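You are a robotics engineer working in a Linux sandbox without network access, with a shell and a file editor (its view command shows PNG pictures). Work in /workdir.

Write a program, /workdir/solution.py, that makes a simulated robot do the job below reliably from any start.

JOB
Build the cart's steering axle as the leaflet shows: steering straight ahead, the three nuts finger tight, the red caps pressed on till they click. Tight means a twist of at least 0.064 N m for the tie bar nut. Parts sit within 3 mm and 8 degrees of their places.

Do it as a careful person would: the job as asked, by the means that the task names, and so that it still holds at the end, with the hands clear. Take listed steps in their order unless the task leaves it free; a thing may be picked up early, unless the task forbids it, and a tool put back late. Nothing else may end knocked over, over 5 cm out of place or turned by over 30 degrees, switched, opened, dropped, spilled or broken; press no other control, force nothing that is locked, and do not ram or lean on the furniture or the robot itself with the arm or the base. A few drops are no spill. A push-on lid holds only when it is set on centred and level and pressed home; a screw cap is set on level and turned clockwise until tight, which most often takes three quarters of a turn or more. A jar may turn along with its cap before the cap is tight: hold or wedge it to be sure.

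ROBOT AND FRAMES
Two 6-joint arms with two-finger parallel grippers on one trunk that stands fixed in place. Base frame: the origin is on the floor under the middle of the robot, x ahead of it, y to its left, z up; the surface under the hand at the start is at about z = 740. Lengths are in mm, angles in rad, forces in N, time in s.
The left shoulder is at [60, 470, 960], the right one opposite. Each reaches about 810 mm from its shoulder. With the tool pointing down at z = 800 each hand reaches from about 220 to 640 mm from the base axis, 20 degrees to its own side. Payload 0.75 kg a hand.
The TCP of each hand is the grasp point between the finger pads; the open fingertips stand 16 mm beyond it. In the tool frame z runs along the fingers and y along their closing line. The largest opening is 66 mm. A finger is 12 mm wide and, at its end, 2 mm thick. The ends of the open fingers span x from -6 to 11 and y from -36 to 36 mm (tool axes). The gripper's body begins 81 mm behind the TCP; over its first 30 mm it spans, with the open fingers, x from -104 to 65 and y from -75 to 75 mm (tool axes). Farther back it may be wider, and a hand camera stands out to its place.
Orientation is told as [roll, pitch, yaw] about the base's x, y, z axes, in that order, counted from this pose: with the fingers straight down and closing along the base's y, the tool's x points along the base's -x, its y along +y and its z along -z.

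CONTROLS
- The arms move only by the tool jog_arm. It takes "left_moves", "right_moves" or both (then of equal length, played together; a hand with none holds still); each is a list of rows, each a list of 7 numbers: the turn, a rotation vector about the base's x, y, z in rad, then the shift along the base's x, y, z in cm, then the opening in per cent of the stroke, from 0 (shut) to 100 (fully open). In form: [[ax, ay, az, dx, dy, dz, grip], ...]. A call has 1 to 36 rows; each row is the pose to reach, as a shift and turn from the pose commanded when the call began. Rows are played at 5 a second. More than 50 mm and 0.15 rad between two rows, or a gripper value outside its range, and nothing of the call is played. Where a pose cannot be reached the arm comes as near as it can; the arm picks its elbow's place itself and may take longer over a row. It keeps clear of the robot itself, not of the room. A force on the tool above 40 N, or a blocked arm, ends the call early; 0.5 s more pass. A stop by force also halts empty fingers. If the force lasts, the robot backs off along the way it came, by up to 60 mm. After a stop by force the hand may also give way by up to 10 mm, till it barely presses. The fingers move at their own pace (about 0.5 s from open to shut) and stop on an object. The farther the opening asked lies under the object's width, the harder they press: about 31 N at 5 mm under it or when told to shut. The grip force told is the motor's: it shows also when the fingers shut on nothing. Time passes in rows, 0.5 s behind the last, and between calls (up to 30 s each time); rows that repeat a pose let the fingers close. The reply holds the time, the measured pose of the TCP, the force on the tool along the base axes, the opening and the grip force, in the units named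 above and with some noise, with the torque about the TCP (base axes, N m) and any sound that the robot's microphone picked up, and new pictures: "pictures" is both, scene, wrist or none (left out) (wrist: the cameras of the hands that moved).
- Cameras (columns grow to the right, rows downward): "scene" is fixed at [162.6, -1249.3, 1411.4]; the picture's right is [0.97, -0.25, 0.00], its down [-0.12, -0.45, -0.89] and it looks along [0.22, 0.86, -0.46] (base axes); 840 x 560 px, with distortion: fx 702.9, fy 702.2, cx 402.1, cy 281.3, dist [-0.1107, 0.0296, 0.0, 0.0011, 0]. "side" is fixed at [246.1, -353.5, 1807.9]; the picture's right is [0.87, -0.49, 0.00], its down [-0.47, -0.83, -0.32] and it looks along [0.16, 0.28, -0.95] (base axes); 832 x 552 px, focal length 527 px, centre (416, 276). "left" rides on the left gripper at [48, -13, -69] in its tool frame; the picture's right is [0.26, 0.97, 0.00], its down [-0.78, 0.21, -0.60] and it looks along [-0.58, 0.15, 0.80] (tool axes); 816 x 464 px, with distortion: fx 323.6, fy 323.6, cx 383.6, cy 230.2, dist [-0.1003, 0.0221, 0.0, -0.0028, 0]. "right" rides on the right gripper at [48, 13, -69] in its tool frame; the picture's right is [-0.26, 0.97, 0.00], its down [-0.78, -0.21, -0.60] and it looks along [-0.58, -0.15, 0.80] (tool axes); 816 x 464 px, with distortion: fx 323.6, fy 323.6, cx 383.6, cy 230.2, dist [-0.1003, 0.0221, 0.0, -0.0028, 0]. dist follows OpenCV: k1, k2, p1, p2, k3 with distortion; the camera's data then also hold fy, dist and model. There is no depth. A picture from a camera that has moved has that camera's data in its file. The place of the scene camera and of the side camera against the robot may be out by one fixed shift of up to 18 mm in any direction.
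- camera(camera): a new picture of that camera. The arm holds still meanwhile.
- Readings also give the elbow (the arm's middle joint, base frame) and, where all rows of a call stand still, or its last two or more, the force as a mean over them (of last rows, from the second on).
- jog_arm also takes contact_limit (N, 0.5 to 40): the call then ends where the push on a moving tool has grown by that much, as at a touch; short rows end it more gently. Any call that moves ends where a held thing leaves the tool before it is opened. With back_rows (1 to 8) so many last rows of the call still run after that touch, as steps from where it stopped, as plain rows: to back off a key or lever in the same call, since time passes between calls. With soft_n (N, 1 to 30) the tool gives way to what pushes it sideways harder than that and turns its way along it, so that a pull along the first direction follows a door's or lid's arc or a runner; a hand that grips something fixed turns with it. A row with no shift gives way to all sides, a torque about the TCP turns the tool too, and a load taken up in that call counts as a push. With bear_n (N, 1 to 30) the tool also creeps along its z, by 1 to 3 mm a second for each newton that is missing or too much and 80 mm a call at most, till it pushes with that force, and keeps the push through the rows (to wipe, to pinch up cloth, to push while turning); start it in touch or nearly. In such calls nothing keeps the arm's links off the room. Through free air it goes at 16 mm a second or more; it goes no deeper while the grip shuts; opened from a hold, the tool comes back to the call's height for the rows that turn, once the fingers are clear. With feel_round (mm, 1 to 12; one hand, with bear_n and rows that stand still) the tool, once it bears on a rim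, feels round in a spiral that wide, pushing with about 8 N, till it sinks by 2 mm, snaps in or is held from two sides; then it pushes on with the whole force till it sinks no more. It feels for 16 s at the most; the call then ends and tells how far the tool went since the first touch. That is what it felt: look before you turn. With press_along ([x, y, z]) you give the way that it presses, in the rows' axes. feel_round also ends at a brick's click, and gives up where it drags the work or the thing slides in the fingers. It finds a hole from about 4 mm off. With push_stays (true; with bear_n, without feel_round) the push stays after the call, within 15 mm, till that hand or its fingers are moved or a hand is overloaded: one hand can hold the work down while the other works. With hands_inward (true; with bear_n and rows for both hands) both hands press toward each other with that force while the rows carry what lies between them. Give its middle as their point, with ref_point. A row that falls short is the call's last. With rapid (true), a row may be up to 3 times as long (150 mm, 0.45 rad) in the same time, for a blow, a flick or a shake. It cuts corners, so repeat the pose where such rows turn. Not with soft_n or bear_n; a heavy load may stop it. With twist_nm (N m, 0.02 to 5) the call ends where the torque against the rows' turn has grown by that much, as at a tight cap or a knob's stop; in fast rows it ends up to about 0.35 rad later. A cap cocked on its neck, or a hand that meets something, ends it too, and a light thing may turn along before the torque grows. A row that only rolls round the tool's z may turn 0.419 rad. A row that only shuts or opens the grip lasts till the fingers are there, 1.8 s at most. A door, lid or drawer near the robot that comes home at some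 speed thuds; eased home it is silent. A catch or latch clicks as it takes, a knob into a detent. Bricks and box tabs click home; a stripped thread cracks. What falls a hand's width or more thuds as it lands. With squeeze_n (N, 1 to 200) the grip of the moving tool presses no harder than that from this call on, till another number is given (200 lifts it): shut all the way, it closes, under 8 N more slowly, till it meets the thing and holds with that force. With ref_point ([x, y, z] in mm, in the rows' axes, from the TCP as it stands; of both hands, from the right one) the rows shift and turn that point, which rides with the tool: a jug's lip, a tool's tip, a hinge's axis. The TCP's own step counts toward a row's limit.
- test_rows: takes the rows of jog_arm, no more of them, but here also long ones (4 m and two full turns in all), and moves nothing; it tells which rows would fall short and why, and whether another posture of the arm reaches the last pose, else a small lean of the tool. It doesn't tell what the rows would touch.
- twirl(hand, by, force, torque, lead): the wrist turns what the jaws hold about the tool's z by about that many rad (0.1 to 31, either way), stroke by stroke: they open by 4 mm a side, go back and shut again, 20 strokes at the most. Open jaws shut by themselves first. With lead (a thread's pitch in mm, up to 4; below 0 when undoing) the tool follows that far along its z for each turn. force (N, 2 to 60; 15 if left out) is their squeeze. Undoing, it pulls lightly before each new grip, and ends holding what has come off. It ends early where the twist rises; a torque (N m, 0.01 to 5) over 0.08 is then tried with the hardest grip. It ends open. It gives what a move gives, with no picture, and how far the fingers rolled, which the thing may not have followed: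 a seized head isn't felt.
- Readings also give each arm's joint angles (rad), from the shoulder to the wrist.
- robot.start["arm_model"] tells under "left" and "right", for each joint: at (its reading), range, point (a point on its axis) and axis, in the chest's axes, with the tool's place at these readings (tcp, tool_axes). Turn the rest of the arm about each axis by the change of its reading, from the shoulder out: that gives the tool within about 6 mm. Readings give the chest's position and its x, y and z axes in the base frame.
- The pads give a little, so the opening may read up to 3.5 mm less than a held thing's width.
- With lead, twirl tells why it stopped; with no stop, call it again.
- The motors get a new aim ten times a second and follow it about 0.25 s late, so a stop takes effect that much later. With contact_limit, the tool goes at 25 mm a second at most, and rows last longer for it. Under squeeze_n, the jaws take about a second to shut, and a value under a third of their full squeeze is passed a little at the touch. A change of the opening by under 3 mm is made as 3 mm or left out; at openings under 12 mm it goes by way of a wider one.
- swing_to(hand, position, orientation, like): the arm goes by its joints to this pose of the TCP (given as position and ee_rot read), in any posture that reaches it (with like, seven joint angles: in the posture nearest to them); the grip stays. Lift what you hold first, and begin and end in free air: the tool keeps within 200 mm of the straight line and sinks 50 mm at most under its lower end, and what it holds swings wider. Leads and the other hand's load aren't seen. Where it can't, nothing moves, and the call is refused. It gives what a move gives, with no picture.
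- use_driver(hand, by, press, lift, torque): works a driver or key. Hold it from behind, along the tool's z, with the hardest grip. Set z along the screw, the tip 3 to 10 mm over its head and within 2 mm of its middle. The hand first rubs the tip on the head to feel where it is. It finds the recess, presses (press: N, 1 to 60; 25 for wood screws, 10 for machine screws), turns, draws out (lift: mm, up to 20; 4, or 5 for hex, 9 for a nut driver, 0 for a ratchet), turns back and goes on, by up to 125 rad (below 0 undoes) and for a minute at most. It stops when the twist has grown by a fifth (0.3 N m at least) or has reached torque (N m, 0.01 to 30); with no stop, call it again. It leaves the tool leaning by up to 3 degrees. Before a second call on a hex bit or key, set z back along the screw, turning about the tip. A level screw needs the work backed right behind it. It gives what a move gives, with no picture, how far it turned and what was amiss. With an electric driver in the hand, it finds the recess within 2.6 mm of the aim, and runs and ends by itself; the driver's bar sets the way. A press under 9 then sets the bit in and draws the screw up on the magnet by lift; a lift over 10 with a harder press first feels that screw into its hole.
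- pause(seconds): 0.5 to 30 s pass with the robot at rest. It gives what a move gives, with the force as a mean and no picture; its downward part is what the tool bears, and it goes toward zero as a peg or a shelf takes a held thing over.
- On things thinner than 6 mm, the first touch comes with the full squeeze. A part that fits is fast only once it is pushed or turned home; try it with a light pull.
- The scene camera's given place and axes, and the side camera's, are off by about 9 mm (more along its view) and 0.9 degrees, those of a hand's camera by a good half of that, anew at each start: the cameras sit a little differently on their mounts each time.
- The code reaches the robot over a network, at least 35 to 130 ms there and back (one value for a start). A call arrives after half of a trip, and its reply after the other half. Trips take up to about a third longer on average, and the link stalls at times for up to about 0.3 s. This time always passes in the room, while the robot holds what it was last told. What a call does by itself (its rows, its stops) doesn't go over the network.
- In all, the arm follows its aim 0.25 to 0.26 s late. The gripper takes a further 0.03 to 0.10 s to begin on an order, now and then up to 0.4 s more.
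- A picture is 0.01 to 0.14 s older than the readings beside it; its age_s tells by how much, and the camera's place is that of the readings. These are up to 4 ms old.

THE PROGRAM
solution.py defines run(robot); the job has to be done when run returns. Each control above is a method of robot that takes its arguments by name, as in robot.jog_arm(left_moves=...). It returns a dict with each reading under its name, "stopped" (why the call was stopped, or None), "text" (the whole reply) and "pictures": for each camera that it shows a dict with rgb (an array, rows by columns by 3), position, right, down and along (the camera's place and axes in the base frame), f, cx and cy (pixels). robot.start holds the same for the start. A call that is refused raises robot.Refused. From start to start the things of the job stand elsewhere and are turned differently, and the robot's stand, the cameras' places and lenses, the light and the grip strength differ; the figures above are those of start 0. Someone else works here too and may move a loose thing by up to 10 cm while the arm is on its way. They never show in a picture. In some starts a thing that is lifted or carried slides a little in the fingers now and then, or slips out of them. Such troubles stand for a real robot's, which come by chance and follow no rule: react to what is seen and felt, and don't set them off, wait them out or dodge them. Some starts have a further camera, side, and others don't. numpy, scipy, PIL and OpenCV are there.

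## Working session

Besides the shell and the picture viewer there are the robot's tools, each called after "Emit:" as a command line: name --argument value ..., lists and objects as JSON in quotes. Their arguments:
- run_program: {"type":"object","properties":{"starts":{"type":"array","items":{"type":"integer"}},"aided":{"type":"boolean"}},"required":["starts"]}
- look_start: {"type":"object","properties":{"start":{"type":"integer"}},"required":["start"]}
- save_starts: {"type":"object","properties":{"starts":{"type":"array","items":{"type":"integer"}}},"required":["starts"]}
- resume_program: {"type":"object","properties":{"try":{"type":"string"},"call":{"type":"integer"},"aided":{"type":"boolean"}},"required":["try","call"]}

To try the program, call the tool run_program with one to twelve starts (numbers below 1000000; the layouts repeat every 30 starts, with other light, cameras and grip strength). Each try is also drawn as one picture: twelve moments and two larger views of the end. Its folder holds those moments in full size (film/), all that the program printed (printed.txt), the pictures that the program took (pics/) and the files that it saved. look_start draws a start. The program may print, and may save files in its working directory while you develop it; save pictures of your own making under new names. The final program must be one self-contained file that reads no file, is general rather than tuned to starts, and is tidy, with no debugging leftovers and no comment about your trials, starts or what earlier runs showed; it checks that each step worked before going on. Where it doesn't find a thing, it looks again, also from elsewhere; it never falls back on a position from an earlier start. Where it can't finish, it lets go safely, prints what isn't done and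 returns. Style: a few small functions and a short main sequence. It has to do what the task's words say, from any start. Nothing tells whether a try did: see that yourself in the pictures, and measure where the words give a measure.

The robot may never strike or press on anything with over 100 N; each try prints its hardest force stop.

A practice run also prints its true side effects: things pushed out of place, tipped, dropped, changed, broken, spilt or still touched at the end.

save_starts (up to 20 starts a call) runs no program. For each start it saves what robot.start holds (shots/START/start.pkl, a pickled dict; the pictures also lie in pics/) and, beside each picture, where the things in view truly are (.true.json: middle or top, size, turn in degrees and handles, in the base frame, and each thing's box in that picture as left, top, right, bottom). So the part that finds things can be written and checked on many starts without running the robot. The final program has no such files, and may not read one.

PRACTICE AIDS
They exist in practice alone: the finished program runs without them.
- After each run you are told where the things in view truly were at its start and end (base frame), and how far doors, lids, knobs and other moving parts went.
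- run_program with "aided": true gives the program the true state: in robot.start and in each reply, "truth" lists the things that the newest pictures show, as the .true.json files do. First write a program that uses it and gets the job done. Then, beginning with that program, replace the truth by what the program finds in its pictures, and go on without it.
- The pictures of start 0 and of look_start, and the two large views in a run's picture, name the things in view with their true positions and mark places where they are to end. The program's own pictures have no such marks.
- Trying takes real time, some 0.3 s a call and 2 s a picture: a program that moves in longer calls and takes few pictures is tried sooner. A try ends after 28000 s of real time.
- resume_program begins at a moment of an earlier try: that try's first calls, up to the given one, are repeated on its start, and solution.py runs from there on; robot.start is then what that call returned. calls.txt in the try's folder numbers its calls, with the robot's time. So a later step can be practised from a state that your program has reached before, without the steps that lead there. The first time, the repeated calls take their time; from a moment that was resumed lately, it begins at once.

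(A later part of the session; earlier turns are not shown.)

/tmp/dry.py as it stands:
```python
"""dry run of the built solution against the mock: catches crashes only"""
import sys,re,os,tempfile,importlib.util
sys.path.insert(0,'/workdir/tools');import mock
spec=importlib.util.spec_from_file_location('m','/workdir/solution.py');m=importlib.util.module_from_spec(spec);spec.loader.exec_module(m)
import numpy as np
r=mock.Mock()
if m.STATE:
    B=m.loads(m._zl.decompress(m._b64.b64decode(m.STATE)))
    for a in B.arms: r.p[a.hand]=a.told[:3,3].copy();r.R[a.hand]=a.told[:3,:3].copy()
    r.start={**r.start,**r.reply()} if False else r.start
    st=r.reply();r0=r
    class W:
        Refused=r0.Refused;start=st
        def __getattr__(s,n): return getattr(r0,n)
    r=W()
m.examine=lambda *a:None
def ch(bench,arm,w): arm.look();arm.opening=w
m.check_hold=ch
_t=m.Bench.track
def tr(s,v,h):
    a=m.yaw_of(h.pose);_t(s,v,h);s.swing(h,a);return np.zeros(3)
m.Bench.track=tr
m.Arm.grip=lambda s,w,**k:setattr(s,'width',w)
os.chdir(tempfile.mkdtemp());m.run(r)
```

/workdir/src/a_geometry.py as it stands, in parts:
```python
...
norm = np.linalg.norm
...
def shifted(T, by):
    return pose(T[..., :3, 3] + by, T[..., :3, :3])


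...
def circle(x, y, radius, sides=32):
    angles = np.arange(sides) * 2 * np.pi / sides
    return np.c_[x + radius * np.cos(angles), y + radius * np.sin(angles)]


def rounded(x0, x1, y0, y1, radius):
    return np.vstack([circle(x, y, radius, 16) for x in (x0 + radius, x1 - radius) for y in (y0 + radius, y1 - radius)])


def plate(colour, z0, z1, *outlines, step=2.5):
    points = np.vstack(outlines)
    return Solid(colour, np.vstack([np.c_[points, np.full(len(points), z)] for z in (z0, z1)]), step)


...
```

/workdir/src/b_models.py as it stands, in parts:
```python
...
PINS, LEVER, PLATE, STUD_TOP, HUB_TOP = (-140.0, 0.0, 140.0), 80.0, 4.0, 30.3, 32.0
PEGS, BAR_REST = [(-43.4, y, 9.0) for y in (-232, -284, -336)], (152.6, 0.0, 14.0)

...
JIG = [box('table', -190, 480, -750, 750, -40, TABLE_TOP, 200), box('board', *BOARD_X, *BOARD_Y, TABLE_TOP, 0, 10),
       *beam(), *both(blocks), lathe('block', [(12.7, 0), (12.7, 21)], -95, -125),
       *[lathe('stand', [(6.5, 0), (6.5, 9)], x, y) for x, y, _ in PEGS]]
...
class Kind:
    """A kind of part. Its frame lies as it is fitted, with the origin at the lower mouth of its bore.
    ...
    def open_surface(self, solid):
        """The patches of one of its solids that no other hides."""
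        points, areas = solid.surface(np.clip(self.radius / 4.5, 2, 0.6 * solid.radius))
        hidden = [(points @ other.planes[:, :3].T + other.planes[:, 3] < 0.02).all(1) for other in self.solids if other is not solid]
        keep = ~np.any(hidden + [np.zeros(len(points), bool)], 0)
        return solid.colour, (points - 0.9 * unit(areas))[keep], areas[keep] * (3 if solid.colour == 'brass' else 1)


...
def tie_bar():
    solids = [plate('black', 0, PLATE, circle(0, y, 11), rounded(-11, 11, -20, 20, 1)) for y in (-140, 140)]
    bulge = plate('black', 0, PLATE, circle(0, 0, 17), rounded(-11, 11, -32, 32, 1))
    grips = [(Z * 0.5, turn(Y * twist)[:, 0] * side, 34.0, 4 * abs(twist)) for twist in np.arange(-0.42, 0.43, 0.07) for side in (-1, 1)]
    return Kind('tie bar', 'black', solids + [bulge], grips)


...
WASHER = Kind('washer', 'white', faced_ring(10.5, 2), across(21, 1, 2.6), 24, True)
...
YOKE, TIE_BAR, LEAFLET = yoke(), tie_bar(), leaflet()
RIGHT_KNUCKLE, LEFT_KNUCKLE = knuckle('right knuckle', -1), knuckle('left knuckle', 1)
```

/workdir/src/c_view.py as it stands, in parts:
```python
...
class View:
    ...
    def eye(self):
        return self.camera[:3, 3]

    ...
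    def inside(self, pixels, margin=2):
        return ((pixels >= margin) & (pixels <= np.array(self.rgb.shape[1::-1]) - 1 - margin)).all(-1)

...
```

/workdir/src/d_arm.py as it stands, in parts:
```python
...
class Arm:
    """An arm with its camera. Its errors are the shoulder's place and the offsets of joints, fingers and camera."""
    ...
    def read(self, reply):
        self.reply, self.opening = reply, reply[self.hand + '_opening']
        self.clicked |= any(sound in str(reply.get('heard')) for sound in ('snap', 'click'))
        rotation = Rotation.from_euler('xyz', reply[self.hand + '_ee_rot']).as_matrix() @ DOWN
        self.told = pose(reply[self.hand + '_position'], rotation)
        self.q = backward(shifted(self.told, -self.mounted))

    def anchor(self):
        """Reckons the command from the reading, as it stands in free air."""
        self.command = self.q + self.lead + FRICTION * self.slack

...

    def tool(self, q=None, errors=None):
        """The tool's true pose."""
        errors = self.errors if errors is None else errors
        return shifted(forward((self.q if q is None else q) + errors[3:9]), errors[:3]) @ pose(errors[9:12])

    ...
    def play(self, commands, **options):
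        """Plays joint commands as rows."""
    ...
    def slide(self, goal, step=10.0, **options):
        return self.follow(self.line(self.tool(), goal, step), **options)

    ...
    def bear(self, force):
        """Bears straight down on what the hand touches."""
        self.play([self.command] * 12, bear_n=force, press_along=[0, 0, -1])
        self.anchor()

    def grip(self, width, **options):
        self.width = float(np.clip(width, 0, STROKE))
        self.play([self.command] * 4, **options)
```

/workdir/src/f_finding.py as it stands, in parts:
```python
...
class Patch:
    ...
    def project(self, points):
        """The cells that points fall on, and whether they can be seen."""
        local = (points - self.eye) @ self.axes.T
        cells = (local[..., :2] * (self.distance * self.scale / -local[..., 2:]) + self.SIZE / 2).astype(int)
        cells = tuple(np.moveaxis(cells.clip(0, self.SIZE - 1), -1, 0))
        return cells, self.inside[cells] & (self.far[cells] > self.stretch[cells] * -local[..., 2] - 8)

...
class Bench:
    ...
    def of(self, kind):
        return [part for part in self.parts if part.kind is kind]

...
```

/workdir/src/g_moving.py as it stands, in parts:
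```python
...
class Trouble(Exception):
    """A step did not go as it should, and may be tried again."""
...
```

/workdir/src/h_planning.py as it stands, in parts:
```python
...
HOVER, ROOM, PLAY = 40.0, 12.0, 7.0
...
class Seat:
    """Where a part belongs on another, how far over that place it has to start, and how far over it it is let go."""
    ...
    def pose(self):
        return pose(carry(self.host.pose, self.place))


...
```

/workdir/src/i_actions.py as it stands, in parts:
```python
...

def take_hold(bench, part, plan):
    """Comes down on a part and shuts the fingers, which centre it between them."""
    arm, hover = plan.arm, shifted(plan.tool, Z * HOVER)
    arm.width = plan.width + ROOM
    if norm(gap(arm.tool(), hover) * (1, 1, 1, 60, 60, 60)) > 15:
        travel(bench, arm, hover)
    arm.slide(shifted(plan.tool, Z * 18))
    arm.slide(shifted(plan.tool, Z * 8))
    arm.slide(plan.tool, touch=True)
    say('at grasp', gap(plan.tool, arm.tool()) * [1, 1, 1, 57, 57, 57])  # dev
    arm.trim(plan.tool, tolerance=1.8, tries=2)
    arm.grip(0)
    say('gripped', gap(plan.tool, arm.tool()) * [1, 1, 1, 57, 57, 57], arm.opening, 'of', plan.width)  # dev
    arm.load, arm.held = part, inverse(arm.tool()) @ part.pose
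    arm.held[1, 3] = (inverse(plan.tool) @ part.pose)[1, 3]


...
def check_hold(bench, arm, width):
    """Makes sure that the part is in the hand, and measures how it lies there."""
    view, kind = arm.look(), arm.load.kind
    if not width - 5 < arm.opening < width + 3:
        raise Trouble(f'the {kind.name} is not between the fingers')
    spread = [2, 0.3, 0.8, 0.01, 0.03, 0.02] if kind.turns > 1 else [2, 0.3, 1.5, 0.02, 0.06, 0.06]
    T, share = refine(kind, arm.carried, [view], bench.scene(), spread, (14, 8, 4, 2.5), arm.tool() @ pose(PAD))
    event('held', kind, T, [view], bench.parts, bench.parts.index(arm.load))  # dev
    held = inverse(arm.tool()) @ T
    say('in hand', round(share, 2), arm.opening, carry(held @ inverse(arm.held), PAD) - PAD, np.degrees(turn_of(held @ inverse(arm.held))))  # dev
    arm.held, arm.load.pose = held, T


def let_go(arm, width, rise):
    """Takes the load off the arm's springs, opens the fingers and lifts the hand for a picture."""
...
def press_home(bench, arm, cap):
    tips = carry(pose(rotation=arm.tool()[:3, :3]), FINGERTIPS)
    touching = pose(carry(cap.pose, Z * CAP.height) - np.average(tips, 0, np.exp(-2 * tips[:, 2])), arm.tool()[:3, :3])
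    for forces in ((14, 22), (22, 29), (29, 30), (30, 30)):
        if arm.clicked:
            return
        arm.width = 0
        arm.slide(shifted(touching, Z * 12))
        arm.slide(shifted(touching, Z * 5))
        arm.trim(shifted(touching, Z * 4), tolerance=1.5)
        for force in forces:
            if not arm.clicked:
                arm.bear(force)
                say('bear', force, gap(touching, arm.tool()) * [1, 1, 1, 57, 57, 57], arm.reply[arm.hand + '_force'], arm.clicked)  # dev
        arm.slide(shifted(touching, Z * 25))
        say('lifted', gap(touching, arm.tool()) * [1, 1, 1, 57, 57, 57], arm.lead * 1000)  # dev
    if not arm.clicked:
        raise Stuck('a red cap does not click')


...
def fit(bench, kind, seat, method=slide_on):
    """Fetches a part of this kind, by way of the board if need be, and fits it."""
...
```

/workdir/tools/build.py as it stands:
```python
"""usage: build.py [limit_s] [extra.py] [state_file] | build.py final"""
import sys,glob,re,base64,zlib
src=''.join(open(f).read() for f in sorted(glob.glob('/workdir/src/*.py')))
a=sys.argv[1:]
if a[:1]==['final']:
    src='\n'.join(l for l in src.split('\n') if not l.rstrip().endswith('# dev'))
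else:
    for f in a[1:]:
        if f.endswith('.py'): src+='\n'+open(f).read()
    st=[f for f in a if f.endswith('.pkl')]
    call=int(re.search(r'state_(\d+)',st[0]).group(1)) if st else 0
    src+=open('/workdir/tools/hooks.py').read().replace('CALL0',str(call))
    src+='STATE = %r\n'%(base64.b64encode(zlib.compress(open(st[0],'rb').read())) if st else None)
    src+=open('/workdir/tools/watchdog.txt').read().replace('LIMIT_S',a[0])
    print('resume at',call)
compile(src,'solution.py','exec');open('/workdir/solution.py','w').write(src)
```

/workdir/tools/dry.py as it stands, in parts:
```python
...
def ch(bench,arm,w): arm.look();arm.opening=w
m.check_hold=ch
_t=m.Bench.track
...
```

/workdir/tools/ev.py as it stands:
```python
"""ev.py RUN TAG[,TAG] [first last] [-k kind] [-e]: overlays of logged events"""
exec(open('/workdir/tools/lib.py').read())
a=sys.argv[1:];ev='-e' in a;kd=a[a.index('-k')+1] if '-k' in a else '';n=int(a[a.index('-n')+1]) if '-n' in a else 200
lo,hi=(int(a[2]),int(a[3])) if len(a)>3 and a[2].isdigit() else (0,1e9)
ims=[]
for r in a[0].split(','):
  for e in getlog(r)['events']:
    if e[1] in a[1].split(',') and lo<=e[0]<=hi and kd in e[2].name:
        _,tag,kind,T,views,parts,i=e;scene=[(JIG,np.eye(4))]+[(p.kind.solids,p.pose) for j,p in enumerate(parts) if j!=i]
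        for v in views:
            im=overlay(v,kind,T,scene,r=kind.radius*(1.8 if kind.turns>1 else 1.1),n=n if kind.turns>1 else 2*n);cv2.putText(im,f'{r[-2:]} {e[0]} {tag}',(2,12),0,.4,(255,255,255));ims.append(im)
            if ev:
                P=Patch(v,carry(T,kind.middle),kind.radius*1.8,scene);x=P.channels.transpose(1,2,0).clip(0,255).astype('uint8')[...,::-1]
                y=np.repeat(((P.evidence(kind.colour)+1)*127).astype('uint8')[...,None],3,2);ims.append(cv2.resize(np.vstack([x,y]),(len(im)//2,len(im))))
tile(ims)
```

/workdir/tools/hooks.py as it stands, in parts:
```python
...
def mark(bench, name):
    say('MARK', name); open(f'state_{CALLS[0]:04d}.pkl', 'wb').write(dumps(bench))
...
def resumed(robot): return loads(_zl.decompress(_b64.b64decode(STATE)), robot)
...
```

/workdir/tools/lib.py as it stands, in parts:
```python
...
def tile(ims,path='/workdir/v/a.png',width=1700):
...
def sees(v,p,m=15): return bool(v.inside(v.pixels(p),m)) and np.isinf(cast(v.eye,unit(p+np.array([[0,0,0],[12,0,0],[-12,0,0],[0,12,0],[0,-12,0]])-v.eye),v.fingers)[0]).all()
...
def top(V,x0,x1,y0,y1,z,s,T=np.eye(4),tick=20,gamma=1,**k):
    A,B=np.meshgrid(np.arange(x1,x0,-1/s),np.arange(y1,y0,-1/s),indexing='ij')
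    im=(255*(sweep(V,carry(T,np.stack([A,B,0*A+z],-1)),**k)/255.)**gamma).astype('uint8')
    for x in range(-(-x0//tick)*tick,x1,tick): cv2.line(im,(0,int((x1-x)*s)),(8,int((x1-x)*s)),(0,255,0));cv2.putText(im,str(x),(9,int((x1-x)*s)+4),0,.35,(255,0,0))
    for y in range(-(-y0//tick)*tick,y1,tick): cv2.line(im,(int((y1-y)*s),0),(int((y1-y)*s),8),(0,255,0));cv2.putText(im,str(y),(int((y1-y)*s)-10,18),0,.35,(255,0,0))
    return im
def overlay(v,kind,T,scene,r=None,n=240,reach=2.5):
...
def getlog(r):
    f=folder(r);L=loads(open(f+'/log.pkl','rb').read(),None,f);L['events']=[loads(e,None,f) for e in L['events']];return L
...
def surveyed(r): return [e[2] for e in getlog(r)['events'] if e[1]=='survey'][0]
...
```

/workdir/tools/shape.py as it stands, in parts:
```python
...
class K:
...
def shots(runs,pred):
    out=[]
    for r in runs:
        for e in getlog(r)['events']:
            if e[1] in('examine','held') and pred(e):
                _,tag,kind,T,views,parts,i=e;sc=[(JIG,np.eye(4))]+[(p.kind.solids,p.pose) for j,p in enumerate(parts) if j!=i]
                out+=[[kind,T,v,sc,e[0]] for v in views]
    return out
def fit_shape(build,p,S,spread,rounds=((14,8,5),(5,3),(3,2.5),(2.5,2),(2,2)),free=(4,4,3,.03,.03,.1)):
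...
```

View /workdir/v/a.png

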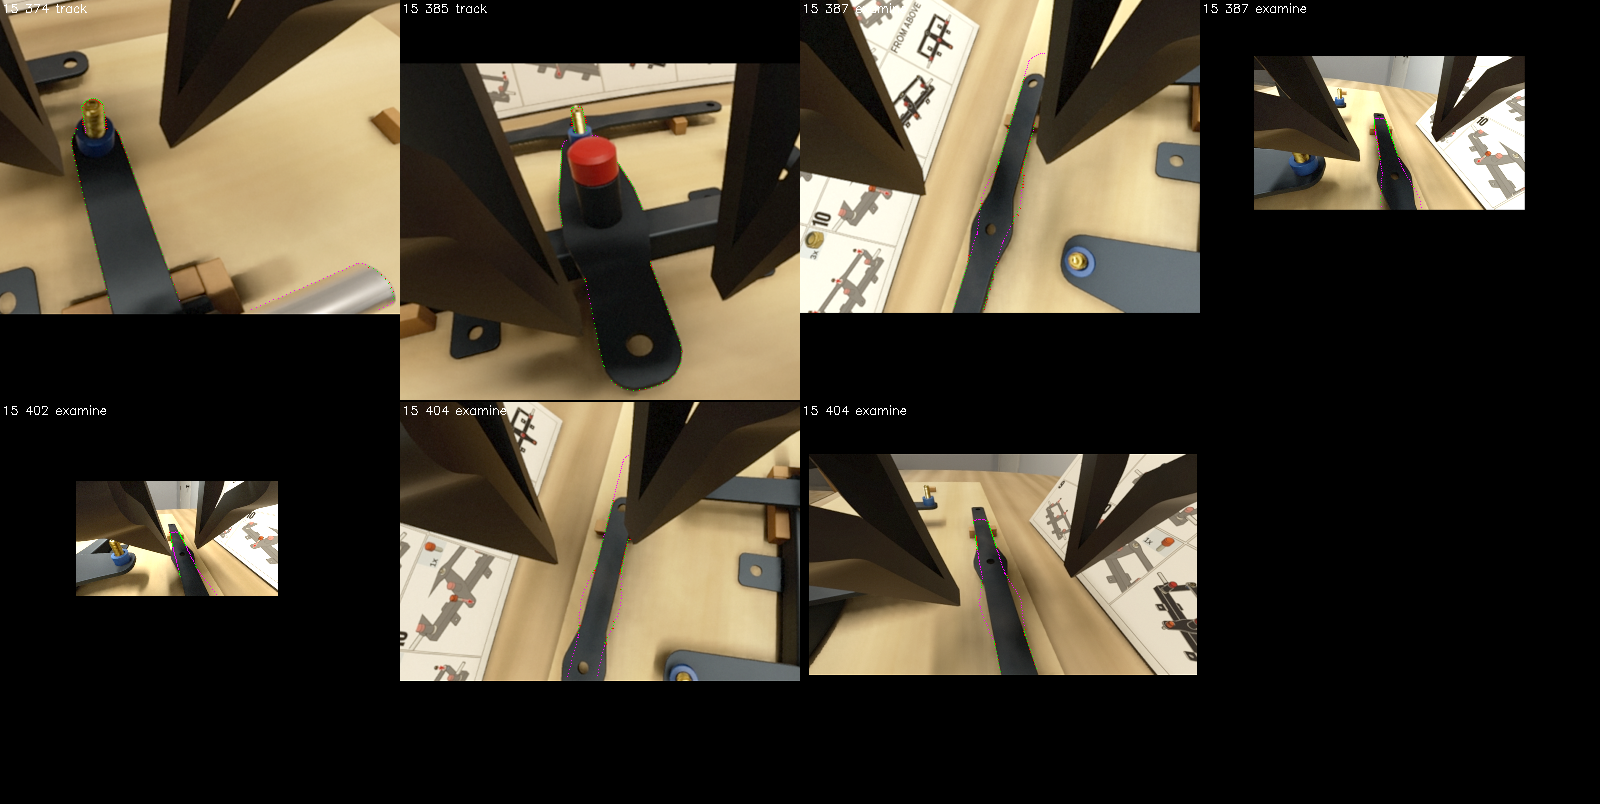

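```bash
cd /workdir && cat tools/shape.py /tmp/f2.py tools/redo.py; cat > /tmp/b1.py <<'E'
exec(open('/workdir/tools/lib.py').read())
L=getlog('015');e=[e for e in L['events'] if e[1]=='examine'][0];V=e[4]
S=surveyed('008_start0')
tile([top(V[:1],125,180,-165,165,18,5,tick=10,gamma=.6),top(V[1:],125,180,-165,165,18,5,tick=10,gamma=.6),top(S,125,180,-165,165,18,5,tick=10,gamma=.6,n=4)])
E
python3 /tmp/b1.py
```

```text
"""Parametric shape fit on logged views. import via exec; fit_shape(build, params, events)"""
exec(open('/workdir/tools/lib.py').read())
class K:
    def __init__(s,solids,k): s.solids=solids;s.middle=k.middle;s.radius=k.radius
def shots(runs,pred):
    out=[]
    for r in runs:
        for e in getlog(r)['events']:
            if e[1] in('examine','held') and pred(e):
                _,tag,kind,T,views,parts,i=e;sc=[(JIG,np.eye(4))]+[(p.kind.solids,p.pose) for j,p in enumerate(parts) if j!=i]
                out+=[[kind,T,v,sc,e[0]] for v in views]
    return out
def fit_shape(build,p,S,spread,rounds=((14,8,5),(5,3),(3,2.5),(2.5,2),(2,2)),free=(4,4,3,.03,.03,.1)):
    names=list(p);x=np.array([p[n] for n in names],float);x0=x.copy()
    for reaches in rounds:
        H=np.diag(np.array(spread)**-2.);g=H@(x-x0);sh=[]
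        for s in S:
            kind,T,v,sc,_=s;sol=build(kind,**dict(zip(names,x)));T,share=refine(K(sol,kind),T,[v],sc,list(free),reaches);s[1]=T;sh.append(share)
            if share<.25: continue
            E=v.edges(sol,T,sc+[(sol,T)],reaches[-1]);m=v.misses(E,T);own,nn,pl,f=E
            Jp=np.array([(v.misses(E,T@pose(kind.middle)@nudge(d)@pose(-kind.middle))-m)/1e-3 for d in np.eye(6)*1e-3]).T
            eye=carry(inverse(T),v.eye);Js=[]
            def level(so):
                return np.min([(own[f]@q.planes[:,:3].T+q.planes[:,3]).max(1) for q in so],0)
            ray=unit(own[f]-eye);N=unit(np.c_[nn,-(nn*pl).sum(1)][f]@(T[:3,:3].T@v.camera[:3,:3]).T)
            def reach_of(so):
                out=[]
                for o,n_,r_ in zip(own[f],N,ray):
                    out.append(0)
                return out
            base=support(sol,own[f],N)
            for d in np.eye(len(x))*.2:
                Js.append((support(build(kind,**dict(zip(names,x+d))),own[f],N,base[1])[0]-base[0])/.2*v.focal[0]/norm(own[f]-eye,axis=1))
            Js=np.array(Js).T;w=1/(1+(m/.8)**2)**2*.3
            A=Jp.T@(Jp*w[:,None])+np.diag(np.array(free)**-2.);Bm=Js.T@(Jp*w[:,None])
            H+=Js.T@(Js*w[:,None])-Bm@np.linalg.solve(A,Bm.T);g+=Js.T@(w*m)-Bm@np.linalg.solve(A,Jp.T@(w*m))
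        x=x-np.linalg.solve(H,g);print(dict(zip(names,x.round(2).tolist())),'share',np.median(sh).round(2),np.mean(sh).round(2),flush=True)
    print('sd',np.sqrt(np.diag(np.linalg.inv(H))).round(2));return dict(zip(names,x))
def support(sol,pts,N,which=None):
    """how far the solid that holds each point reaches along the silhouette normal"""
    if which is None: which=np.argmin([abs((pts@q.planes[:,:3].T+q.planes[:,3]).max(1)) for q in sol],0)
    out=np.zeros(len(pts))
    for i,q in enumerate(sol):
        k=which==i
        if k.any():
            d=np.einsum('pcj,pj->pc',q.corners[None]-pts[k][:,None],N[k]);w=np.exp(d/.15-(d/.15).max(1,keepdims=True))
            dist=norm(q.corners[None]-pts[k][:,None],axis=2);w=w/(dist+.5);out[k]=(w*d).sum(1)/w.sum(1)
    return out,which
exec(open('/workdir/tools/shape.py').read())
import functools
@functools.cache
def kn(side,r0,r1,lever,top,sr,hr,htop,th,zs,br,bl,ar,al):
    outward=pose(Z*zs,turn(-X*side*np.pi/2))
    return [plate('black',0,th,circle(0,0,r0),circle(lever,0,r1)),lathe('black',[(hr,0),(hr,htop)]),lathe('brass',[(sr,4),(sr,top-1),(sr-1,top)],lever),
      lathe('black',[(br,5),(br,bl)],place=outward),lathe('white',[(ar,bl),(ar,al)],place=outward)]
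S=shots(['012_start0'],lambda e:'knuckle' in e[2].name and e[1]=='examine');print(len(S))
for s in S: s[1]=pose(s[1][:3,3]*(1,1,0),turn(Z*yaw_of(s[1])))
b=lambda k,**p:kn(1 if k is LEFT_KNUCKLE else -1,**p)
p=fit_shape(b,dict(r0=11,r1=11,lever=80,top=31.3,sr=4,hr=10.5,htop=32,th=4,zs=16.5,br=9.5,bl=16,ar=6,al=66),S,[1,1,1,1,.3,.5,.3,.2,2,1,2,.5,2],free=(5,5,.4,.003,.003,.1),rounds=((14,8,5),(8,5,3),(5,3,2.5),(2.5,2),(2,2)))
ims=[overlay(v,K(b(k,**p),k),T,sc,r=75,n=560) for k,T,v,sc,n in S[:6]];tile(ims)
"""redo.py RUNS [-k kind]: re-runs locate on the logged examinations"""
exec(open('/workdir/tools/lib.py').read())
a=sys.argv[1:];kd=a[a.index('-k')+1] if '-k' in a else ''
for r in a[0].split(','):
  for e in getlog(r)['events']:
    if e[1]=='examine' and kd in e[2].name:
        _,tag,kind,T,views,parts,i=e;B=Bench([]);B.parts=parts;p=parts[i]
        T2,s,m=locate(kind,p.middle,6+kind.radius/6,views,B.scene(p),B.relief(p))
        print(r,e[0],kind.name,len(views),round(s,2),carry(T2,kind.middle).round(1),(carry(T2,kind.middle)-carry(T,kind.middle)).round(1),[round(np.degrees(angle_between(t[:3,2],Z))) for t in (T,T2)])
```

View /workdir/v/a.png

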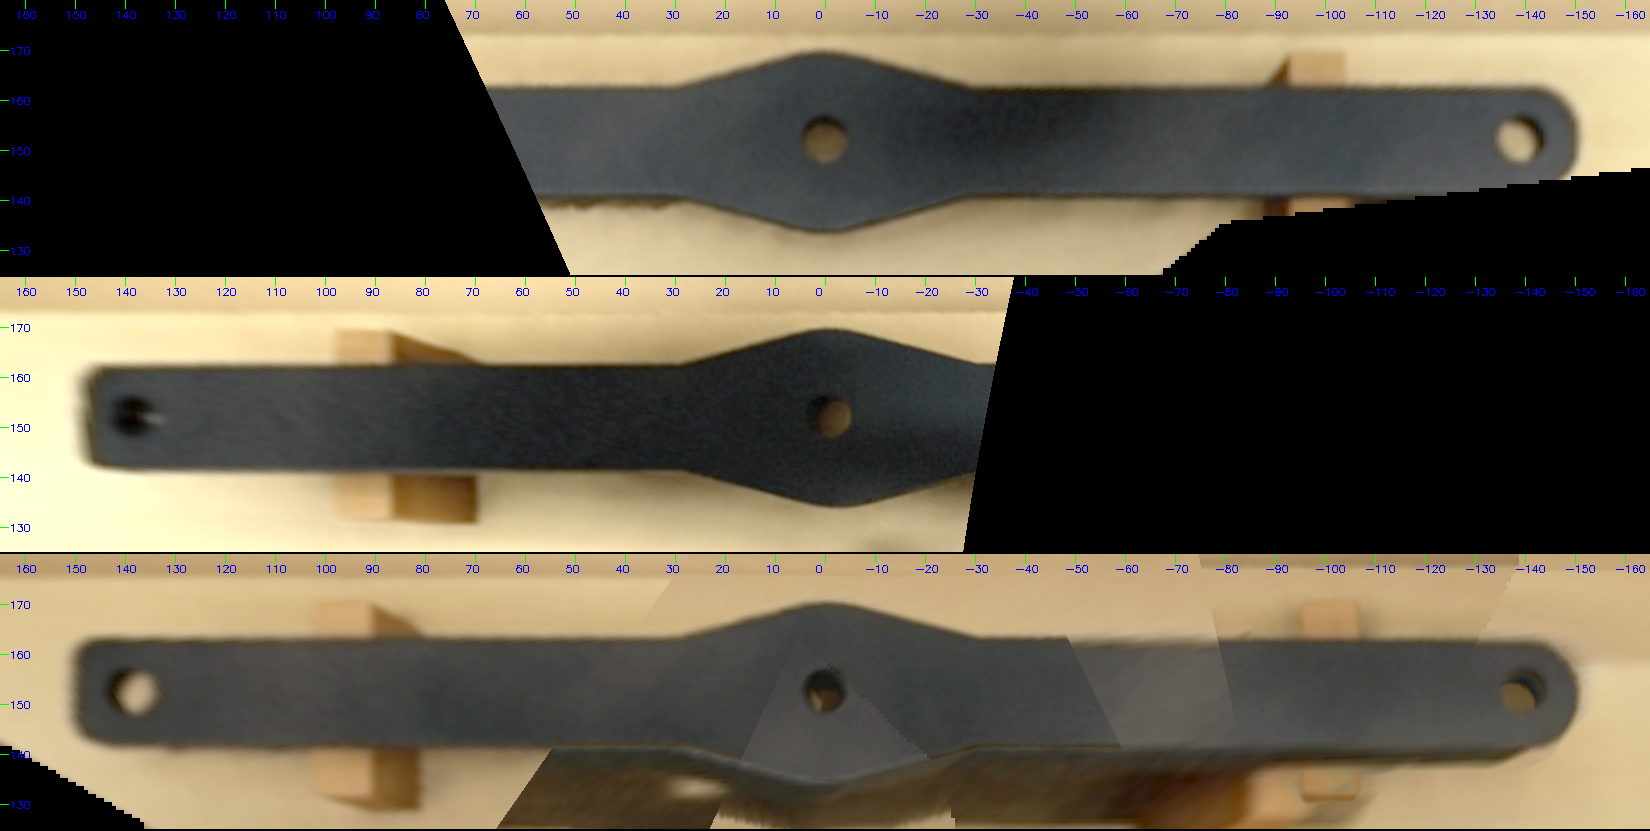

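```bash
cd /workdir && cat > /tmp/f3.py <<'E'
exec(open('/workdir/tools/shape.py').read())
import functools
@functools.cache
def tb(w,bw,wy,yl,yr,br=19,cr=4):
    return [plate('black',0,4,rounded(-w,w,-20,yl,cr)),plate('black',0,4,circle(0,-yr+w,w),rounded(-w,w,-20,20,1)),
      plate('black',0,4,circle(bw-br,0,br,48)[circle(0,0,1,48)[:,0]>.9],circle(br-bw,0,br,48)[circle(0,0,1,48)[:,0]<-.9],[(x,y) for x in(-w,w) for y in(-wy,wy)])]
S=shots(['015_start0'],lambda e:'tie' in e[2].name and e[0]<390)
for r in('008_start0','008_start4','008_start15','008_start23'):
    V=surveyed(r)
    for v in V:
        if sum(sees(v,np.array([152.,y,18])) for y in(-140,-70,0,70,140))>=3 and norm(v.eye-(152,0,18))<330: S.append([TIE_BAR,None,v,[(JIG,np.eye(4))],0])
print(len(S))
for s in S: s[1]=pose(BAR_REST)
b=lambda k,**p:tb(**p)
p=fit_shape(b,dict(w=11,bw=17.5,wy=30,yl=151,yr=151),S,[1,1,3,2,2],free=(3,3,1,.003,.003,.02),rounds=((8,5,3),(5,3,2.5),(2.5,2),(2,2)))
print(np.array([s[1][:3,3] for s in S]))
ims=[overlay(v,K(b(k,**p),k),T,sc,r=150,n=800) for k,T,v,sc,n in S[:4]];tile(ims)
E
python3 /tmp/f3.py
```

```text
30
{'w': 10.69, 'bw': 17.91, 'wy': 29.56, 'yl': 151.12, 'yr': 151.37} share 0.57 0.6
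{'w': 10.6, 'bw': 17.89, 'wy': 30.23, 'yl': 151.15, 'yr': 151.52} share 0.62 0.67
{'w': 10.59, 'bw': 17.85, 'wy': 30.27, 'yl': 151.18, 'yr': 151.56} share 0.63 0.68
{'w': 10.58, 'bw': 17.87, 'wy': 30.14, 'yl': 151.21, 'yr': 151.6} share 0.63 0.68
sd [0.05 0.1  0.62 0.49 0.43]
[[152.5    0.31  13.62]
 [152.31  -0.35  13.61]
 [152.95  -0.39  13.6 ]
 [152.65   0.26  13.75]
 [153.27   0.09  13.06]
 [153.72   0.93  13.4 ]
 [152.74  -0.33  13.81]
 [153.04   0.15  13.8 ]
 [152.82   0.48  13.59]
 [153.93  -1.25  12.98]
 [152.62  -0.57  13.55]
 [152.93  -0.2   13.57]
 [153.54  -0.13  13.24]
 [153.47  -0.47  13.67]
 [153.66  -0.38  13.64]
 [152.57   0.09  14.4 ]
 [152.45   0.72  15.23]
 [153.65  -0.43  13.93]
 [153.03  -0.42  14.68]
 [152.77   0.23  13.96]
 [153.03  -0.27  13.55]
 [153.2   -0.3   13.67]
 [153.02   0.34  13.66]
 [152.87  -0.48  12.93]
 [151.82   0.12  13.22]
 [153.21  -0.51  13.17]
 [153.15   0.02  14.44]
 [153.75   0.12  13.33]
 [153.5    0.36  13.9 ]
 [152.89   0.57  14.09]]
```

```bash
cd /workdir && python3 - <<'E'
p='src/b_models.py';s=open(p).read()
a=s.index("    solids = [plate('black', 0, PLATE, circle(0, y, 11), rounded(-11, 11, -20, 20, 1))");b=s.index("    grips = [(Z * 0.5")
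s=s[:a]+'''    outlines = [rounded(-10.6, 10.6, -20, 151.2, 4), [*circle(0, -141, 10.6), (-10.6, 20), (10.6, 20)],
                [(side * x, end * y) for x, y in ((17.8, 2), (17, 6.5), (10.6, 30)) for side in (-1, 1) for end in (-1, 1)]]
'''+s[b:]
s=s.replace("return Kind('tie bar', 'black', solids + [bulge], grips)","return Kind('tie bar', 'black', [plate('black', 0, PLATE, outline) for outline in outlines], grips)")
s=s.replace("34.0, 4 * abs(twist))","34.5, 4 * abs(twist))").replace("(152.6, 0.0, 14.0)","(153.0, 0.0, 14.0)")
s=s.replace("np.clip(self.radius / 4.5, 2, 0.6 * solid.radius)","np.clip(self.radius / 4.5 if self.radius < 120 else 8, 2, 0.6 * solid.radius)")
open(p,'w').write(s)
p='src/f_finding.py';s=open(p).read()
s=s.replace('''        cells = (local[..., :2] * (self.distance * self.scale / -local[..., 2:]) + self.SIZE / 2).astype(int)
        cells = tuple(np.moveaxis(cells.clip(0, self.SIZE - 1), -1, 0))
        return cells, self.inside[cells] & (''','''        cells = (local[..., :2] * (self.distance * self.scale / (-local[..., 2:]).clip(1)) + self.SIZE / 2).astype(int)
        within = ((cells >= 0) & (cells < self.SIZE)).all(-1)
        cells = tuple(np.moveaxis(cells.clip(0, self.SIZE - 1), -1, 0))
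        return cells, within & self.inside[cells] & (''')
open(p,'w').write(s)
E
python3 tools/redo.py 015; cat /tmp/s1.py
```

```text
015 387 tie bar 2 0.58 [152.4  -0.2  15.7] [ 0.5 24.5 -0.3] [0, 0]
015 402 tie bar 1 0.5 [149.2 -51.7  16. ] [-0.9 -4.   0. ] [0, 0]
015 404 tie bar 2 0.42 [149.6  -2.8  16.1] [ 0.3 29.3  0.3] [0, 0]
015 416 tie bar 2 0.44 [166.5 -31.6  16.1] [ 1.1 27.3  0.2] [0, 0]
015 431 tie bar 1 0.38 [142.   17.    2.1] [  3.3  79.7 -13.9] [0, 0]
exec(open('/workdir/tools/lib.py').read())
ims=[];_loc=locate
def locate(kind,g,*a):
    T,s,m=_loc(kind,g,*a)
    if 0<s<.3: print('   no',kind.name,g.round(),round(s,2))
    SC[T.tobytes()]=s;return T,s,m
SC={}
for run in sys.argv[2:]:
    V=surveyed('008_start'+run);B=Bench([]);B.views=V;t=time.time();B.find_leaflet();B.take_stock(V,B.missing());tr=truth(int(run));print(run,round(time.time()-t),[k.name for k in B.missing()])
    for p in B.parts:
        n=min(tr,key=lambda t:norm(t['p']-p.middle))
        if not(norm(p.middle-n['p']-(2,0,0))<2.5 and abs(np.degrees(p.tilt)-n['tilt'])<5 and SC[p.pose.tobytes()]>.55): print(' ',p.kind.name,(p.pose[:3,3] if p.kind is LEAFLET else p.middle).round(1),round(np.degrees(p.tilt)),round(SC.get(p.pose.tobytes(),0),2),'|',*((n['name'][-8:],(p.middle-n['p']).round(),n['tilt']) if norm(n['p']-p.middle)<20 else ()),round(np.degrees(yaw_of(p.pose))))
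        if p.kind is not LEAFLET:
            for v in best_views(V,p.middle,B.scene(p),1): ims.append(overlay(v,p.kind,p.pose,B.scene(p),n=130 if p.kind.turns>1 else 260))
    open(f'/workdir/v/bench{run}.pkl','wb').write(dumps(B.parts))
tile(sorted(ims,key=len),'/workdir/v/'+sys.argv[1]+'.png')
```

```bash
cd /workdir && python3 - <<'E'
p='src/d_arm.py';s=open(p).read()
s=s.replace('''        self.play([self.command] * 12, bear_n=force, press_along=[0, 0, -1])
        self.anchor()
''','''        self.play([self.command] * 12, bear_n=force, press_along=[0, 0, -1])

    def rise(self, height):
        """Goes up into free air after a call that has shifted the command by itself, and takes up the command anew."""
        self.anchor()
        self.slide(shifted(self.tool(), Z * height), touch=True)
        self.anchor()
''')
open(p,'w').write(s)
p='src/i_actions.py';s=open(p).read()
s=s.replace("        arm.slide(shifted(touching, Z * 25))\n","        arm.rise(50)\n")
s=s.replace('''    take_hold(bench, part, plan)
    plan.arm.slide(shifted(plan.tool, Z * HOVER), picture=True)
''','''    take_hold(bench, part, plan)
    if not plan.arm.holds(plan.width):
        let_go(plan.arm, max(plan.width, plan.arm.opening), HOVER)
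        raise Trouble(f'the fingers have missed the {part.kind.name}')
    plan.arm.slide(shifted(plan.tool, Z * HOVER), picture=True)
''')
s=s.replace("    if not width - 5 < arm.opening < width + 3:\n","    if not arm.holds(width):\n")
open(p,'w').write(s)
p='src/d_arm.py';s=open(p).read()
s=s.replace('''    def tool(self, q=None''','''    def holds(self, width):
        return width - 4 < self.opening < width + 3

    def tool(self, q=None''')
open(p,'w').write(s)
p='tools/dry.py';s=open(p).read()
s=s.replace("m.check_hold=ch","m.check_hold=ch;m.Arm.holds=lambda s,w:True")
open(p,'w').write(s)
E
cat > tools/x2.py <<'E'
def run(robot):
    bench = resumed(robot)
    links = [bench.of(k)[0] for k in (RIGHT_KNUCKLE, YOKE, LEFT_KNUCKLE)]
    fit(bench, TIE_BAR, Seat(links[1], (LEVER, 0, PLATE + 10), STUD_TOP - PLATE - 10))
    for link in links:
        fit(bench, WASHER, Seat(link, (LEVER, 0, 18), STUD_TOP - 18, 4))
    mark(bench, 'end')
E
python3 tools/build.py 900 tools/x2.py runs/015_start0/state_0385.pkl && time python3 tools/dry.py 2>&1 | tail -3
```

```text
resume at 385
[442] seat washer -0.94 0.0 [0. 0. 0.]
[442] MARK end
real s 4 cpu s 9
real	0m6.395s
user	0m9.123s
sys	0m0.337s
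```

Emit:
resume_program --try "015_start0" --call 385

```text
start 0: the program ran to its end; ended at 951 s after 156 calls; force stops 0; side effects: none; picture: runs/016_start0/film.png
truly, at the start (base frame, mm): left steering knuckle middle [553.0, 240.0, 768.0], turned 54.0 degrees; right steering knuckle middle [601.0, -301.0, 768.0], turned 23.0 degrees; steering yoke middle [551.0, -456.0, 768.0], turned 80.0 degrees; steering tie bar middle [581.0, -50.0, 768.0], turned -90.0 degrees; thrust collar middle [397.0, 170.0, 756.0], turned 20.0 degrees; link spacer middle [361.0, 127.0, 757.0], turned -2.0 degrees; tie bar washer middle [385.0, -282.0, 762.0], turned -90.0 degrees; thrust collar middle [304.0, 253.0, 756.0], turned 137.0 degrees; link spacer middle [392.0, 262.0, 757.0], turned 93.0 degrees; tie bar washer middle [385.0, -334.0, 762.0], turned -90.0 degrees; thrust collar middle [315.0, 322.0, 756.0], turned -114.0 degrees; link spacer middle [433.0, 384.0, 748.0], turned 178.0 degrees; tie bar washer middle [385.0, -386.0, 762.0], turned -90.0 degrees; drawbar pin middle [286.0, -177.0, 762.0], turned -132.0 degrees; tie bar nut middle [410.0, -542.0, 744.0], turned 70.0 degrees; kingpin cap middle [527.0, 36.0, 759.0], turned -104.0 degrees
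truly, at the end (base frame, mm): left steering knuckle middle [466.0, 118.0, 800.0], turned -89.0 degrees; right steering knuckle middle [468.0, -216.0, 800.0], turned -87.0 degrees; steering yoke middle [426.0, -50.0, 801.0], turned -90.0 degrees; steering tie bar middle [480.0, -109.0, 791.0], turned -89.0 degrees; thrust collar middle [428.0, 90.0, 781.0], turned 21.0 degrees; link spacer middle [508.0, -49.0, 794.0], turned -21.0 degrees; tie bar washer middle [509.0, -49.0, 800.0], turned -97.0 degrees; link spacer middle [508.0, -186.0, 794.0], turned 25.0 degrees; tie bar washer middle [508.0, -186.0, 800.0], turned -83.0 degrees; thrust collar middle [428.0, -190.0, 781.0], turned -171.0 degrees; link spacer middle [507.0, 92.0, 794.0], turned 166.0 degrees; tie bar washer middle [479.0, 121.0, 753.0], turned -177.0 degrees; drawbar pin middle [286.0, -177.0, 762.0], turned -132.0 degrees; tie bar nut middle [410.0, -542.0, 744.0], turned 70.0 degrees; kingpin cap middle [428.0, -190.0, 825.0], turned -143.0 degrees; tie bar nut middle [434.0, -372.0, 756.0], turned 114.0 degrees
33 0.03 0.03] [ 0.07 -1.05 -0.23]
[512] track left knuckle 0.47 [-0.89  0.2  -0.41] 4.9
[515] lined up [ 2.75 -0.25] [ 2.16 -0.49 15.61  0.7  -1.31 -0.12]
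[516] threading [ 1.11 -2.56 10.27  0.64 -0.17  0.07] rise 12.3 [-5.0, -5.8, 4.5]
[518] in hand 0.57 19.8 [-0.19  0.03 -0.02] [ 0.04 -0.81 -0.13]
[518] track left knuckle 0.45 [-0.86  0.85 -0.43] 3.0
[522] lined up [2.75 0.  ] [ 2.39  0.92 15.58  1.17 -1.91  0.27]
[523] threading [-0.35 -3.09 10.    0.52 -0.07  0.03] rise 12.3 [-3.8, -4.5, 3.6]
[525] in hand 0.59 19.8 [-0.2  -0.06 -0.21] [ 0.04 -1.81 -0.14]
[525] track left knuckle 0.43 [-0.61  0.88 -0.23] 1.7
[529] lined up [2.75 0.  ] [ 3.23 -0.51 14.94  2.22 -2.48 -0.02]
[530] threading [-1.68 -6.09 10.14  0.85 -0.2  -0.43] rise 12.3 [-5.6, -5.8, 2.9]
Trying again: the washer does not go on its pin.
[534] CALL jog_arm None ['right hand out of reach, approached as far as the arm can']
[534] KEY right hand out of reach, approached as far as the arm can row 3 (row 3: joint 2 at its end (1 is at the shoulder); short by 7.0 mm and 0.017 rad)
[535] CALL jog_arm None ['right hand out of reach, approached as far as the arm can']
[535] KEY right hand out of reach, approached as far as the arm can row 2 (row 2: joint 2 at its end (1 is at the shoulder); short by 7.0 mm and 0.017 rad)
[535] set down [-24.54 -27.34  47.82   3.47  -1.21  -1.12]
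[538] examine washer 0.0 [ 55.53 176.28   0.9 ] moved [  5.02   3.62 -48.06] tilt 0
Trying again: the washer is not where it was seen.
Trying again: no hand can take the washer.
Trying again: no hand can take the washer.
Trying again: no hand can take the washer.
Trying again: no hand can take the washer.
Trying again: no hand can take the washer.
Trying again: no hand can take the washer.
Trying again: no hand can take the washer.
Trying again: no hand can take the washer.
Trying again: no hand can take the washer.
Trying again: no hand can take the washer.
Trying again: no hand can take the washer.
Trying again: no hand can take the washer.
Traceback (most recent call last):
  File "solution.py", line 1583, in run
    try: _inner_run(Counted(robot))
         ~~~~~~~~~~^^^^^^^^^^^^^^^^
  File "solution.py", line 1505, in run
    fit(bench, WASHER, Seat(link, (LEVER, 0, 18), STUD_TOP - 18, 4))
    ~~~^^^^^^^^^^^^^^^^^^^^^^^^^^^^^^^^^^^^^^^^^^^^^^^^^^^^^^^^^^^^^
  File "solution.py", line 1498, in fit
    raise Stuck(f'the {kind.name} could not be fitted')
<run_path>.Stuck: the washer could not be fitted
real s 359 cpu s 30
```

```bash
cd /workdir && cut -c1-220 runs/016_start0/printed.txt | head -110
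```

```text
[385] MARK tie bar
[387] examine tie bar 0.59 [152.65   0.06  15.63] moved [-0.06 -0.15 -0.09] tilt 0
[387] plan right 5.2 True [80.   -0.81 46.7 ] tilt 38
[391] at grasp [-0.8  -0.76 -2.83 -0.32  0.52 -0.22]
[394] gripped [-0.48  0.47 -0.65  0.45  0.35  0.06] 33.4 of 34.5
[395] in hand 0.9 33.4 [ 0.47 -0.22 -0.56] [-0.55  0.22  0.92]
[397] in hand 0.97 33.4 [ 0.   -0.01  0.6 ] [ 0.33  0.15 -0.2 ]
[397] track yoke 0.42 [-0.68  0.18 -0.68] -49.1
[400] lined up [0. 0.] [ 0.25  0.4  20.73  0.92  0.52 -0.22]
[401] threading [-0.35  0.53  8.23  0.03  0.01  0.07] rise 16.3 [0.3, 1.2, -0.9]
[402] down 0 [-1.21  0.39 -3.69 -0.08  0.22  0.2 ] [-0.5, -0.2, -0.7]
[405] track yoke 0.42 [-0.83  1.05 -0.54] -2.5
[405] seat tie bar -0.8 0.04 [0.07 0.   1.8 ]
[405] MARK washer
[407] examine washer 0.9 [ -43.   -283.73    8.31] moved [ 0.02  0.77 -0.13] tilt 0
[407] plan right 0.0 True [  79.92 -143.47   54.7 ] tilt 0
[410] at grasp [ 0.36  0.99  0.47 -0.24  0.02  0.23]
[411] gripped [ 1.61  1.15  0.43  0.17  0.08 -0.17] 18.5 of 21.0
[412] in hand 0.63 18.5 [-1.63 -0.16 -0.11] [-0.02  0.36 -0.08]
[414] in hand 0.72 18.5 [0.01 0.04 0.07] [-0.01  0.02  0.  ]
[414] track right knuckle 0.27 [-0.34  0.52 -0.18] 0.0
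[418] lined up [0. 0.] [ 0.98  0.55 16.11  0.12  0.    0.15]
[419] threading [ 2.49  2.34  9.3   0.3  -0.35  0.31] rise 12.3 [-1.1, 0.5, 8.1]
[421] in hand 0.82 18.5 [ 0.33  0.02 -0.01] [-0.02 -0.08  0.  ]
[421] track right knuckle 0.22 [-0.2   0.1  -0.14] 1.0
[424] lined up [0. 0.] [-0.49  0.17 15.21 -0.18  0.2   0.01]
[425] threading [ 0.97  1.06  8.28  0.27 -0.46  0.09] rise 12.3 [-0.1, -0.3, 1.7]
[427] in hand 0.74 18.5 [-0.04  0.04  0.07] [-0.02  0.1   0.01]
[427] track right knuckle 0.25 [-0.15  0.16 -0.1 ] 1.4
[428] lined up [-0.5  -0.75] [-0.98 -1.2  14.3  -0.33  0.55 -0.18]
[429] threading [ 0.66  1.23  5.54  0.39 -0.16  0.31] rise 12.3 [-0.6, 0.0, 1.6]
[432] track right knuckle 0.27 [-0.62  0.27 -0.09] 2.3
[432] seat washer 0.1 0.0 [0. 0. 0.]
[432] MARK washer
[434] examine washer 0.89 [ -43.03 -231.97    8.42] moved [-0.2   0.48  0.08] tilt 0
[434] plan right 0.6 True [79.93  3.28 54.7 ] tilt 15
[437] at grasp [-0.54  0.63 -0.23  0.07  0.01  0.2 ]
[438] gripped [-0.38 -0.3  -0.6  -0.18  0.04 -0.3 ] 19.8 of 21.0
[439] in hand 0.39 19.8 [-1.3  -0.05 -0.06] [-0.01  0.44  0.02]
[441] in hand 0.79 19.8 [0.77 0.01 0.13] [-0.05 -0.01  0.05]
[441] track yoke 0.31 [-0.36  0.47 -0.14] -0.2
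[445] lined up [0. 0.] [ 0.31 -0.93 14.39 -0.09  0.12  0.05]
[446] threading [ 1.64  0.75  6.79  0.06 -0.06  0.09] rise 12.3 [-2.7, -2.3, 0.3]
[447] down 0 [ 1.39  0.62 -1.32 -0.07  0.12 -0.02] [-3.1, -3.4, 1.3]
[450] track yoke 0.4 [-0.45  0.77 -0.06] -0.3
[450] seat washer -0.16 0.0 [0. 0. 0.]
[450] MARK washer
[452] examine washer 0.7 [ -45.34 -333.63    8.12] moved [-2.41  2.45 -0.8 ] tilt 0
[452] plan right 5.4 True [ 80.   139.56  54.7 ] tilt 45
[455] at grasp [ 0.73 -0.28  1.76 -0.05 -0.22 -0.14]
[457] gripped [ 0.55 -0.89  0.2  -0.33 -0.17 -0.12] 19.8 of 21.0
[458] in hand 0.27 19.8 [-0.22  0.01 -0.03] [-0.   0.2 -0. ]
[460] in hand 0.6 19.8 [ 0.   -0.14 -0.1 ] [0.01 0.34 0.03]
[460] track left knuckle 0.25 [-0.46  0.02 -1.06] -1.1
[461] lined up [0. 0.] [ 0.43  0.33 15.02 -0.04 -0.02 -0.12]
[462] threading [ 0.88  3.06 10.88  0.86 -0.34  0.08] rise 12.3 [-4.5, -3.8, 6.6]
[464] in hand 0.53 19.8 [ 0.16 -0.12 -0.23] [ 0.02 -1.73 -0.05]
[464] track left knuckle 0.41 [-0.65  0.75 -0.65] -0.2
[468] lined up [ 0.   -0.25] [-0.3   0.26 14.27  0.27 -0.64  0.25]
[469] threading [ 0.52  1.2  10.88  0.61 -0.17 -0.4 ] rise 12.3 [-4.2, -4.7, 1.5]
[471] in hand 0.59 19.8 [-0.24 -0.05 -0.14] [ 0.06 -0.78 -0.2 ]
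[471] track left knuckle 0.48 [-0.75  0.94 -0.21] -0.3
[475] lined up [-0.5  -0.75] [-0.04 -1.39 14.84 -0.36  0.54 -0.33]
[476] threading [ 0.02  1.82 10.47  0.62 -0.14 -0.12] rise 12.3 [0.4, 0.1, 4.8]
[478] in hand 0.6 19.8 [0.09 0.02 0.  ] [ 0.02 -0.52 -0.08]
[478] track left knuckle 0.45 [-0.79  1.37 -0.52] 1.1
[482] lined up [-0.25 -1.  ] [-2.25 -0.81 11.76 -0.36  0.17  0.22]
[483] threading [ 0.74 -1.24 10.93  0.22 -0.03 -0.19] rise 12.3 [-3.2, -3.4, 3.3]
[485] in hand 0.57 19.8 [ 0.35 -0.14 -0.15] [ 0.01 -0.66  0.01]
[485] track left knuckle 0.47 [-0.83  0.8  -0.47] 1.1
[487] lined up [-1.5 -0.5] [-0.76 -0.25 14.89 -0.04  0.04 -0.2 ]
[488] threading [-1.39  0.96 10.67  0.33 -0.26  0.47] rise 12.3 [-1.4, -1.1, 4.1]
[490] in hand 0.58 19.8 [-0.34  0.06  0.03] [ 0.03 -0.37 -0.11]
[490] track left knuckle 0.47 [-0.82  1.24 -0.47] 1.3
[491] lined up [-1.25 -1.25] [-0.83 -1.12 15.33 -0.25  0.16 -0.24]
[492] threading [ 0.18  0.43 10.94  0.46 -0.41 -0.22] rise 12.3 [0.8, 1.1, 4.2]
[494] in hand 0.59 19.8 [0.05 0.05 0.06] [ 0.03 -0.35 -0.11]
[494] track left knuckle 0.48 [-0.81  1.05 -0.5 ] 1.8
[496] lined up [-1.5 -1.5] [-1.81 -1.5  16.3   0.05  0.09  0.24]
[497] threading [-0.8   1.79 10.63  0.22 -0.37 -0.07] rise 12.3 [-4.8, -4.9, 6.0]
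[499] in hand 0.55 19.8 [ 0.09 -0.18 -0.3 ] [-0.01 -1.2   0.06]
[499] track left knuckle 0.38 [-0.58  1.07 -0.41] 3.2
[503] lined up [-1.5 -1.5] [-1.83 -2.   15.85 -0.35  0.17  0.26]
[504] threading [ 0.08  0.09 12.18  0.62 -0.2  -0.21] rise 12.3 [-0.6, -0.5, 1.0]
[506] in hand 0.57 19.8 [0.01 0.01 0.02] [ 0.08 -0.57 -0.26]
[506] track left knuckle 0.45 [-0.8   0.89 -0.31] 3.5
[509] lined up [-1.5  -1.75] [-0.99 -1.75 14.92 -0.02 -0.1   0.16]
[510] threading [-1.17 -0.39 10.63  0.21 -0.17  0.31] rise 12.3 [-5.6, -5.1, 4.2]
[512] in hand 0.53 19.8 [0.33 0.03 0.03] [ 0.07 -1.05 -0.23]
[512] track left knuckle 0.47 [-0.89  0.2  -0.41] 4.9
[515] lined up [ 2.75 -0.25] [ 2.16 -0.49 15.61  0.7  -1.31 -0.12]
[516] threading [ 1.11 -2.56 10.27  0.64 -0.17  0.07] rise 12.3 [-5.0, -5.8, 4.5]
[518] in hand 0.57 19.8 [-0.19  0.03 -0.02] [ 0.04 -0.81 -0.13]
[518] track left knuckle 0.45 [-0.86  0.85 -0.43] 3.0
[522] lined up [2.75 0.  ] [ 2.39  0.92 15.58  1.17 -1.91  0.27]
[523] threading [-0.35 -3.09 10.    0.52 -0.07  0.03] rise 12.3 [-3.8, -4.5, 3.6]
[525] in hand 0.59 19.8 [-0.2  -0.06 -0.21] [ 0.04 -1.81 -0.14]
[525] track left knuckle 0.43 [-0.61  0.88 -0.23] 1.7
[529] lined up [2.75 0.  ] [ 3.23 -0.51 14.94  2.22 -2.48 -0.02]
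[530] threading [-1.68 -6.09 10.14  0.85 -0.2  -0.43] rise 12.3 [-5.6, -5.8, 2.9]
Trying again: the washer does not go on its pin.
[534] CALL jog_arm None ['right hand out of reach, approached as far as the arm can']
[534] KEY right hand out of reach, approached as far as the arm can row 3 (row 3: joint 2 at its end (1 is at the shoulder); short by 7.0 mm and 0.017 rad)
[535] CALL jog_arm None ['right hand out of reach, approached as far as the arm can']
[535] KEY right hand out of reach, approached as far as the arm can row 2 (row 2: joint 2 at its end (1 is at the shoulder); short by 7.0 mm and 0.017 rad)
[535] set down [-24.54 -27.34  47.82   3.47  -1.21  -1.12]
[538] examine washer 0.0 [ 55.53 176.28   0.9 ] moved [  5.02   3.62 -48.06] tilt 0
Trying again: the washer is not where it was seen.
Trying again: no hand can take the washer.
Trying again: no hand can take the washer.
```

```bash
cd /workdir && python3 tools/ev.py 016 held,seat,examine 385 440 -k tie -n 250
```

```text
(no output)
```

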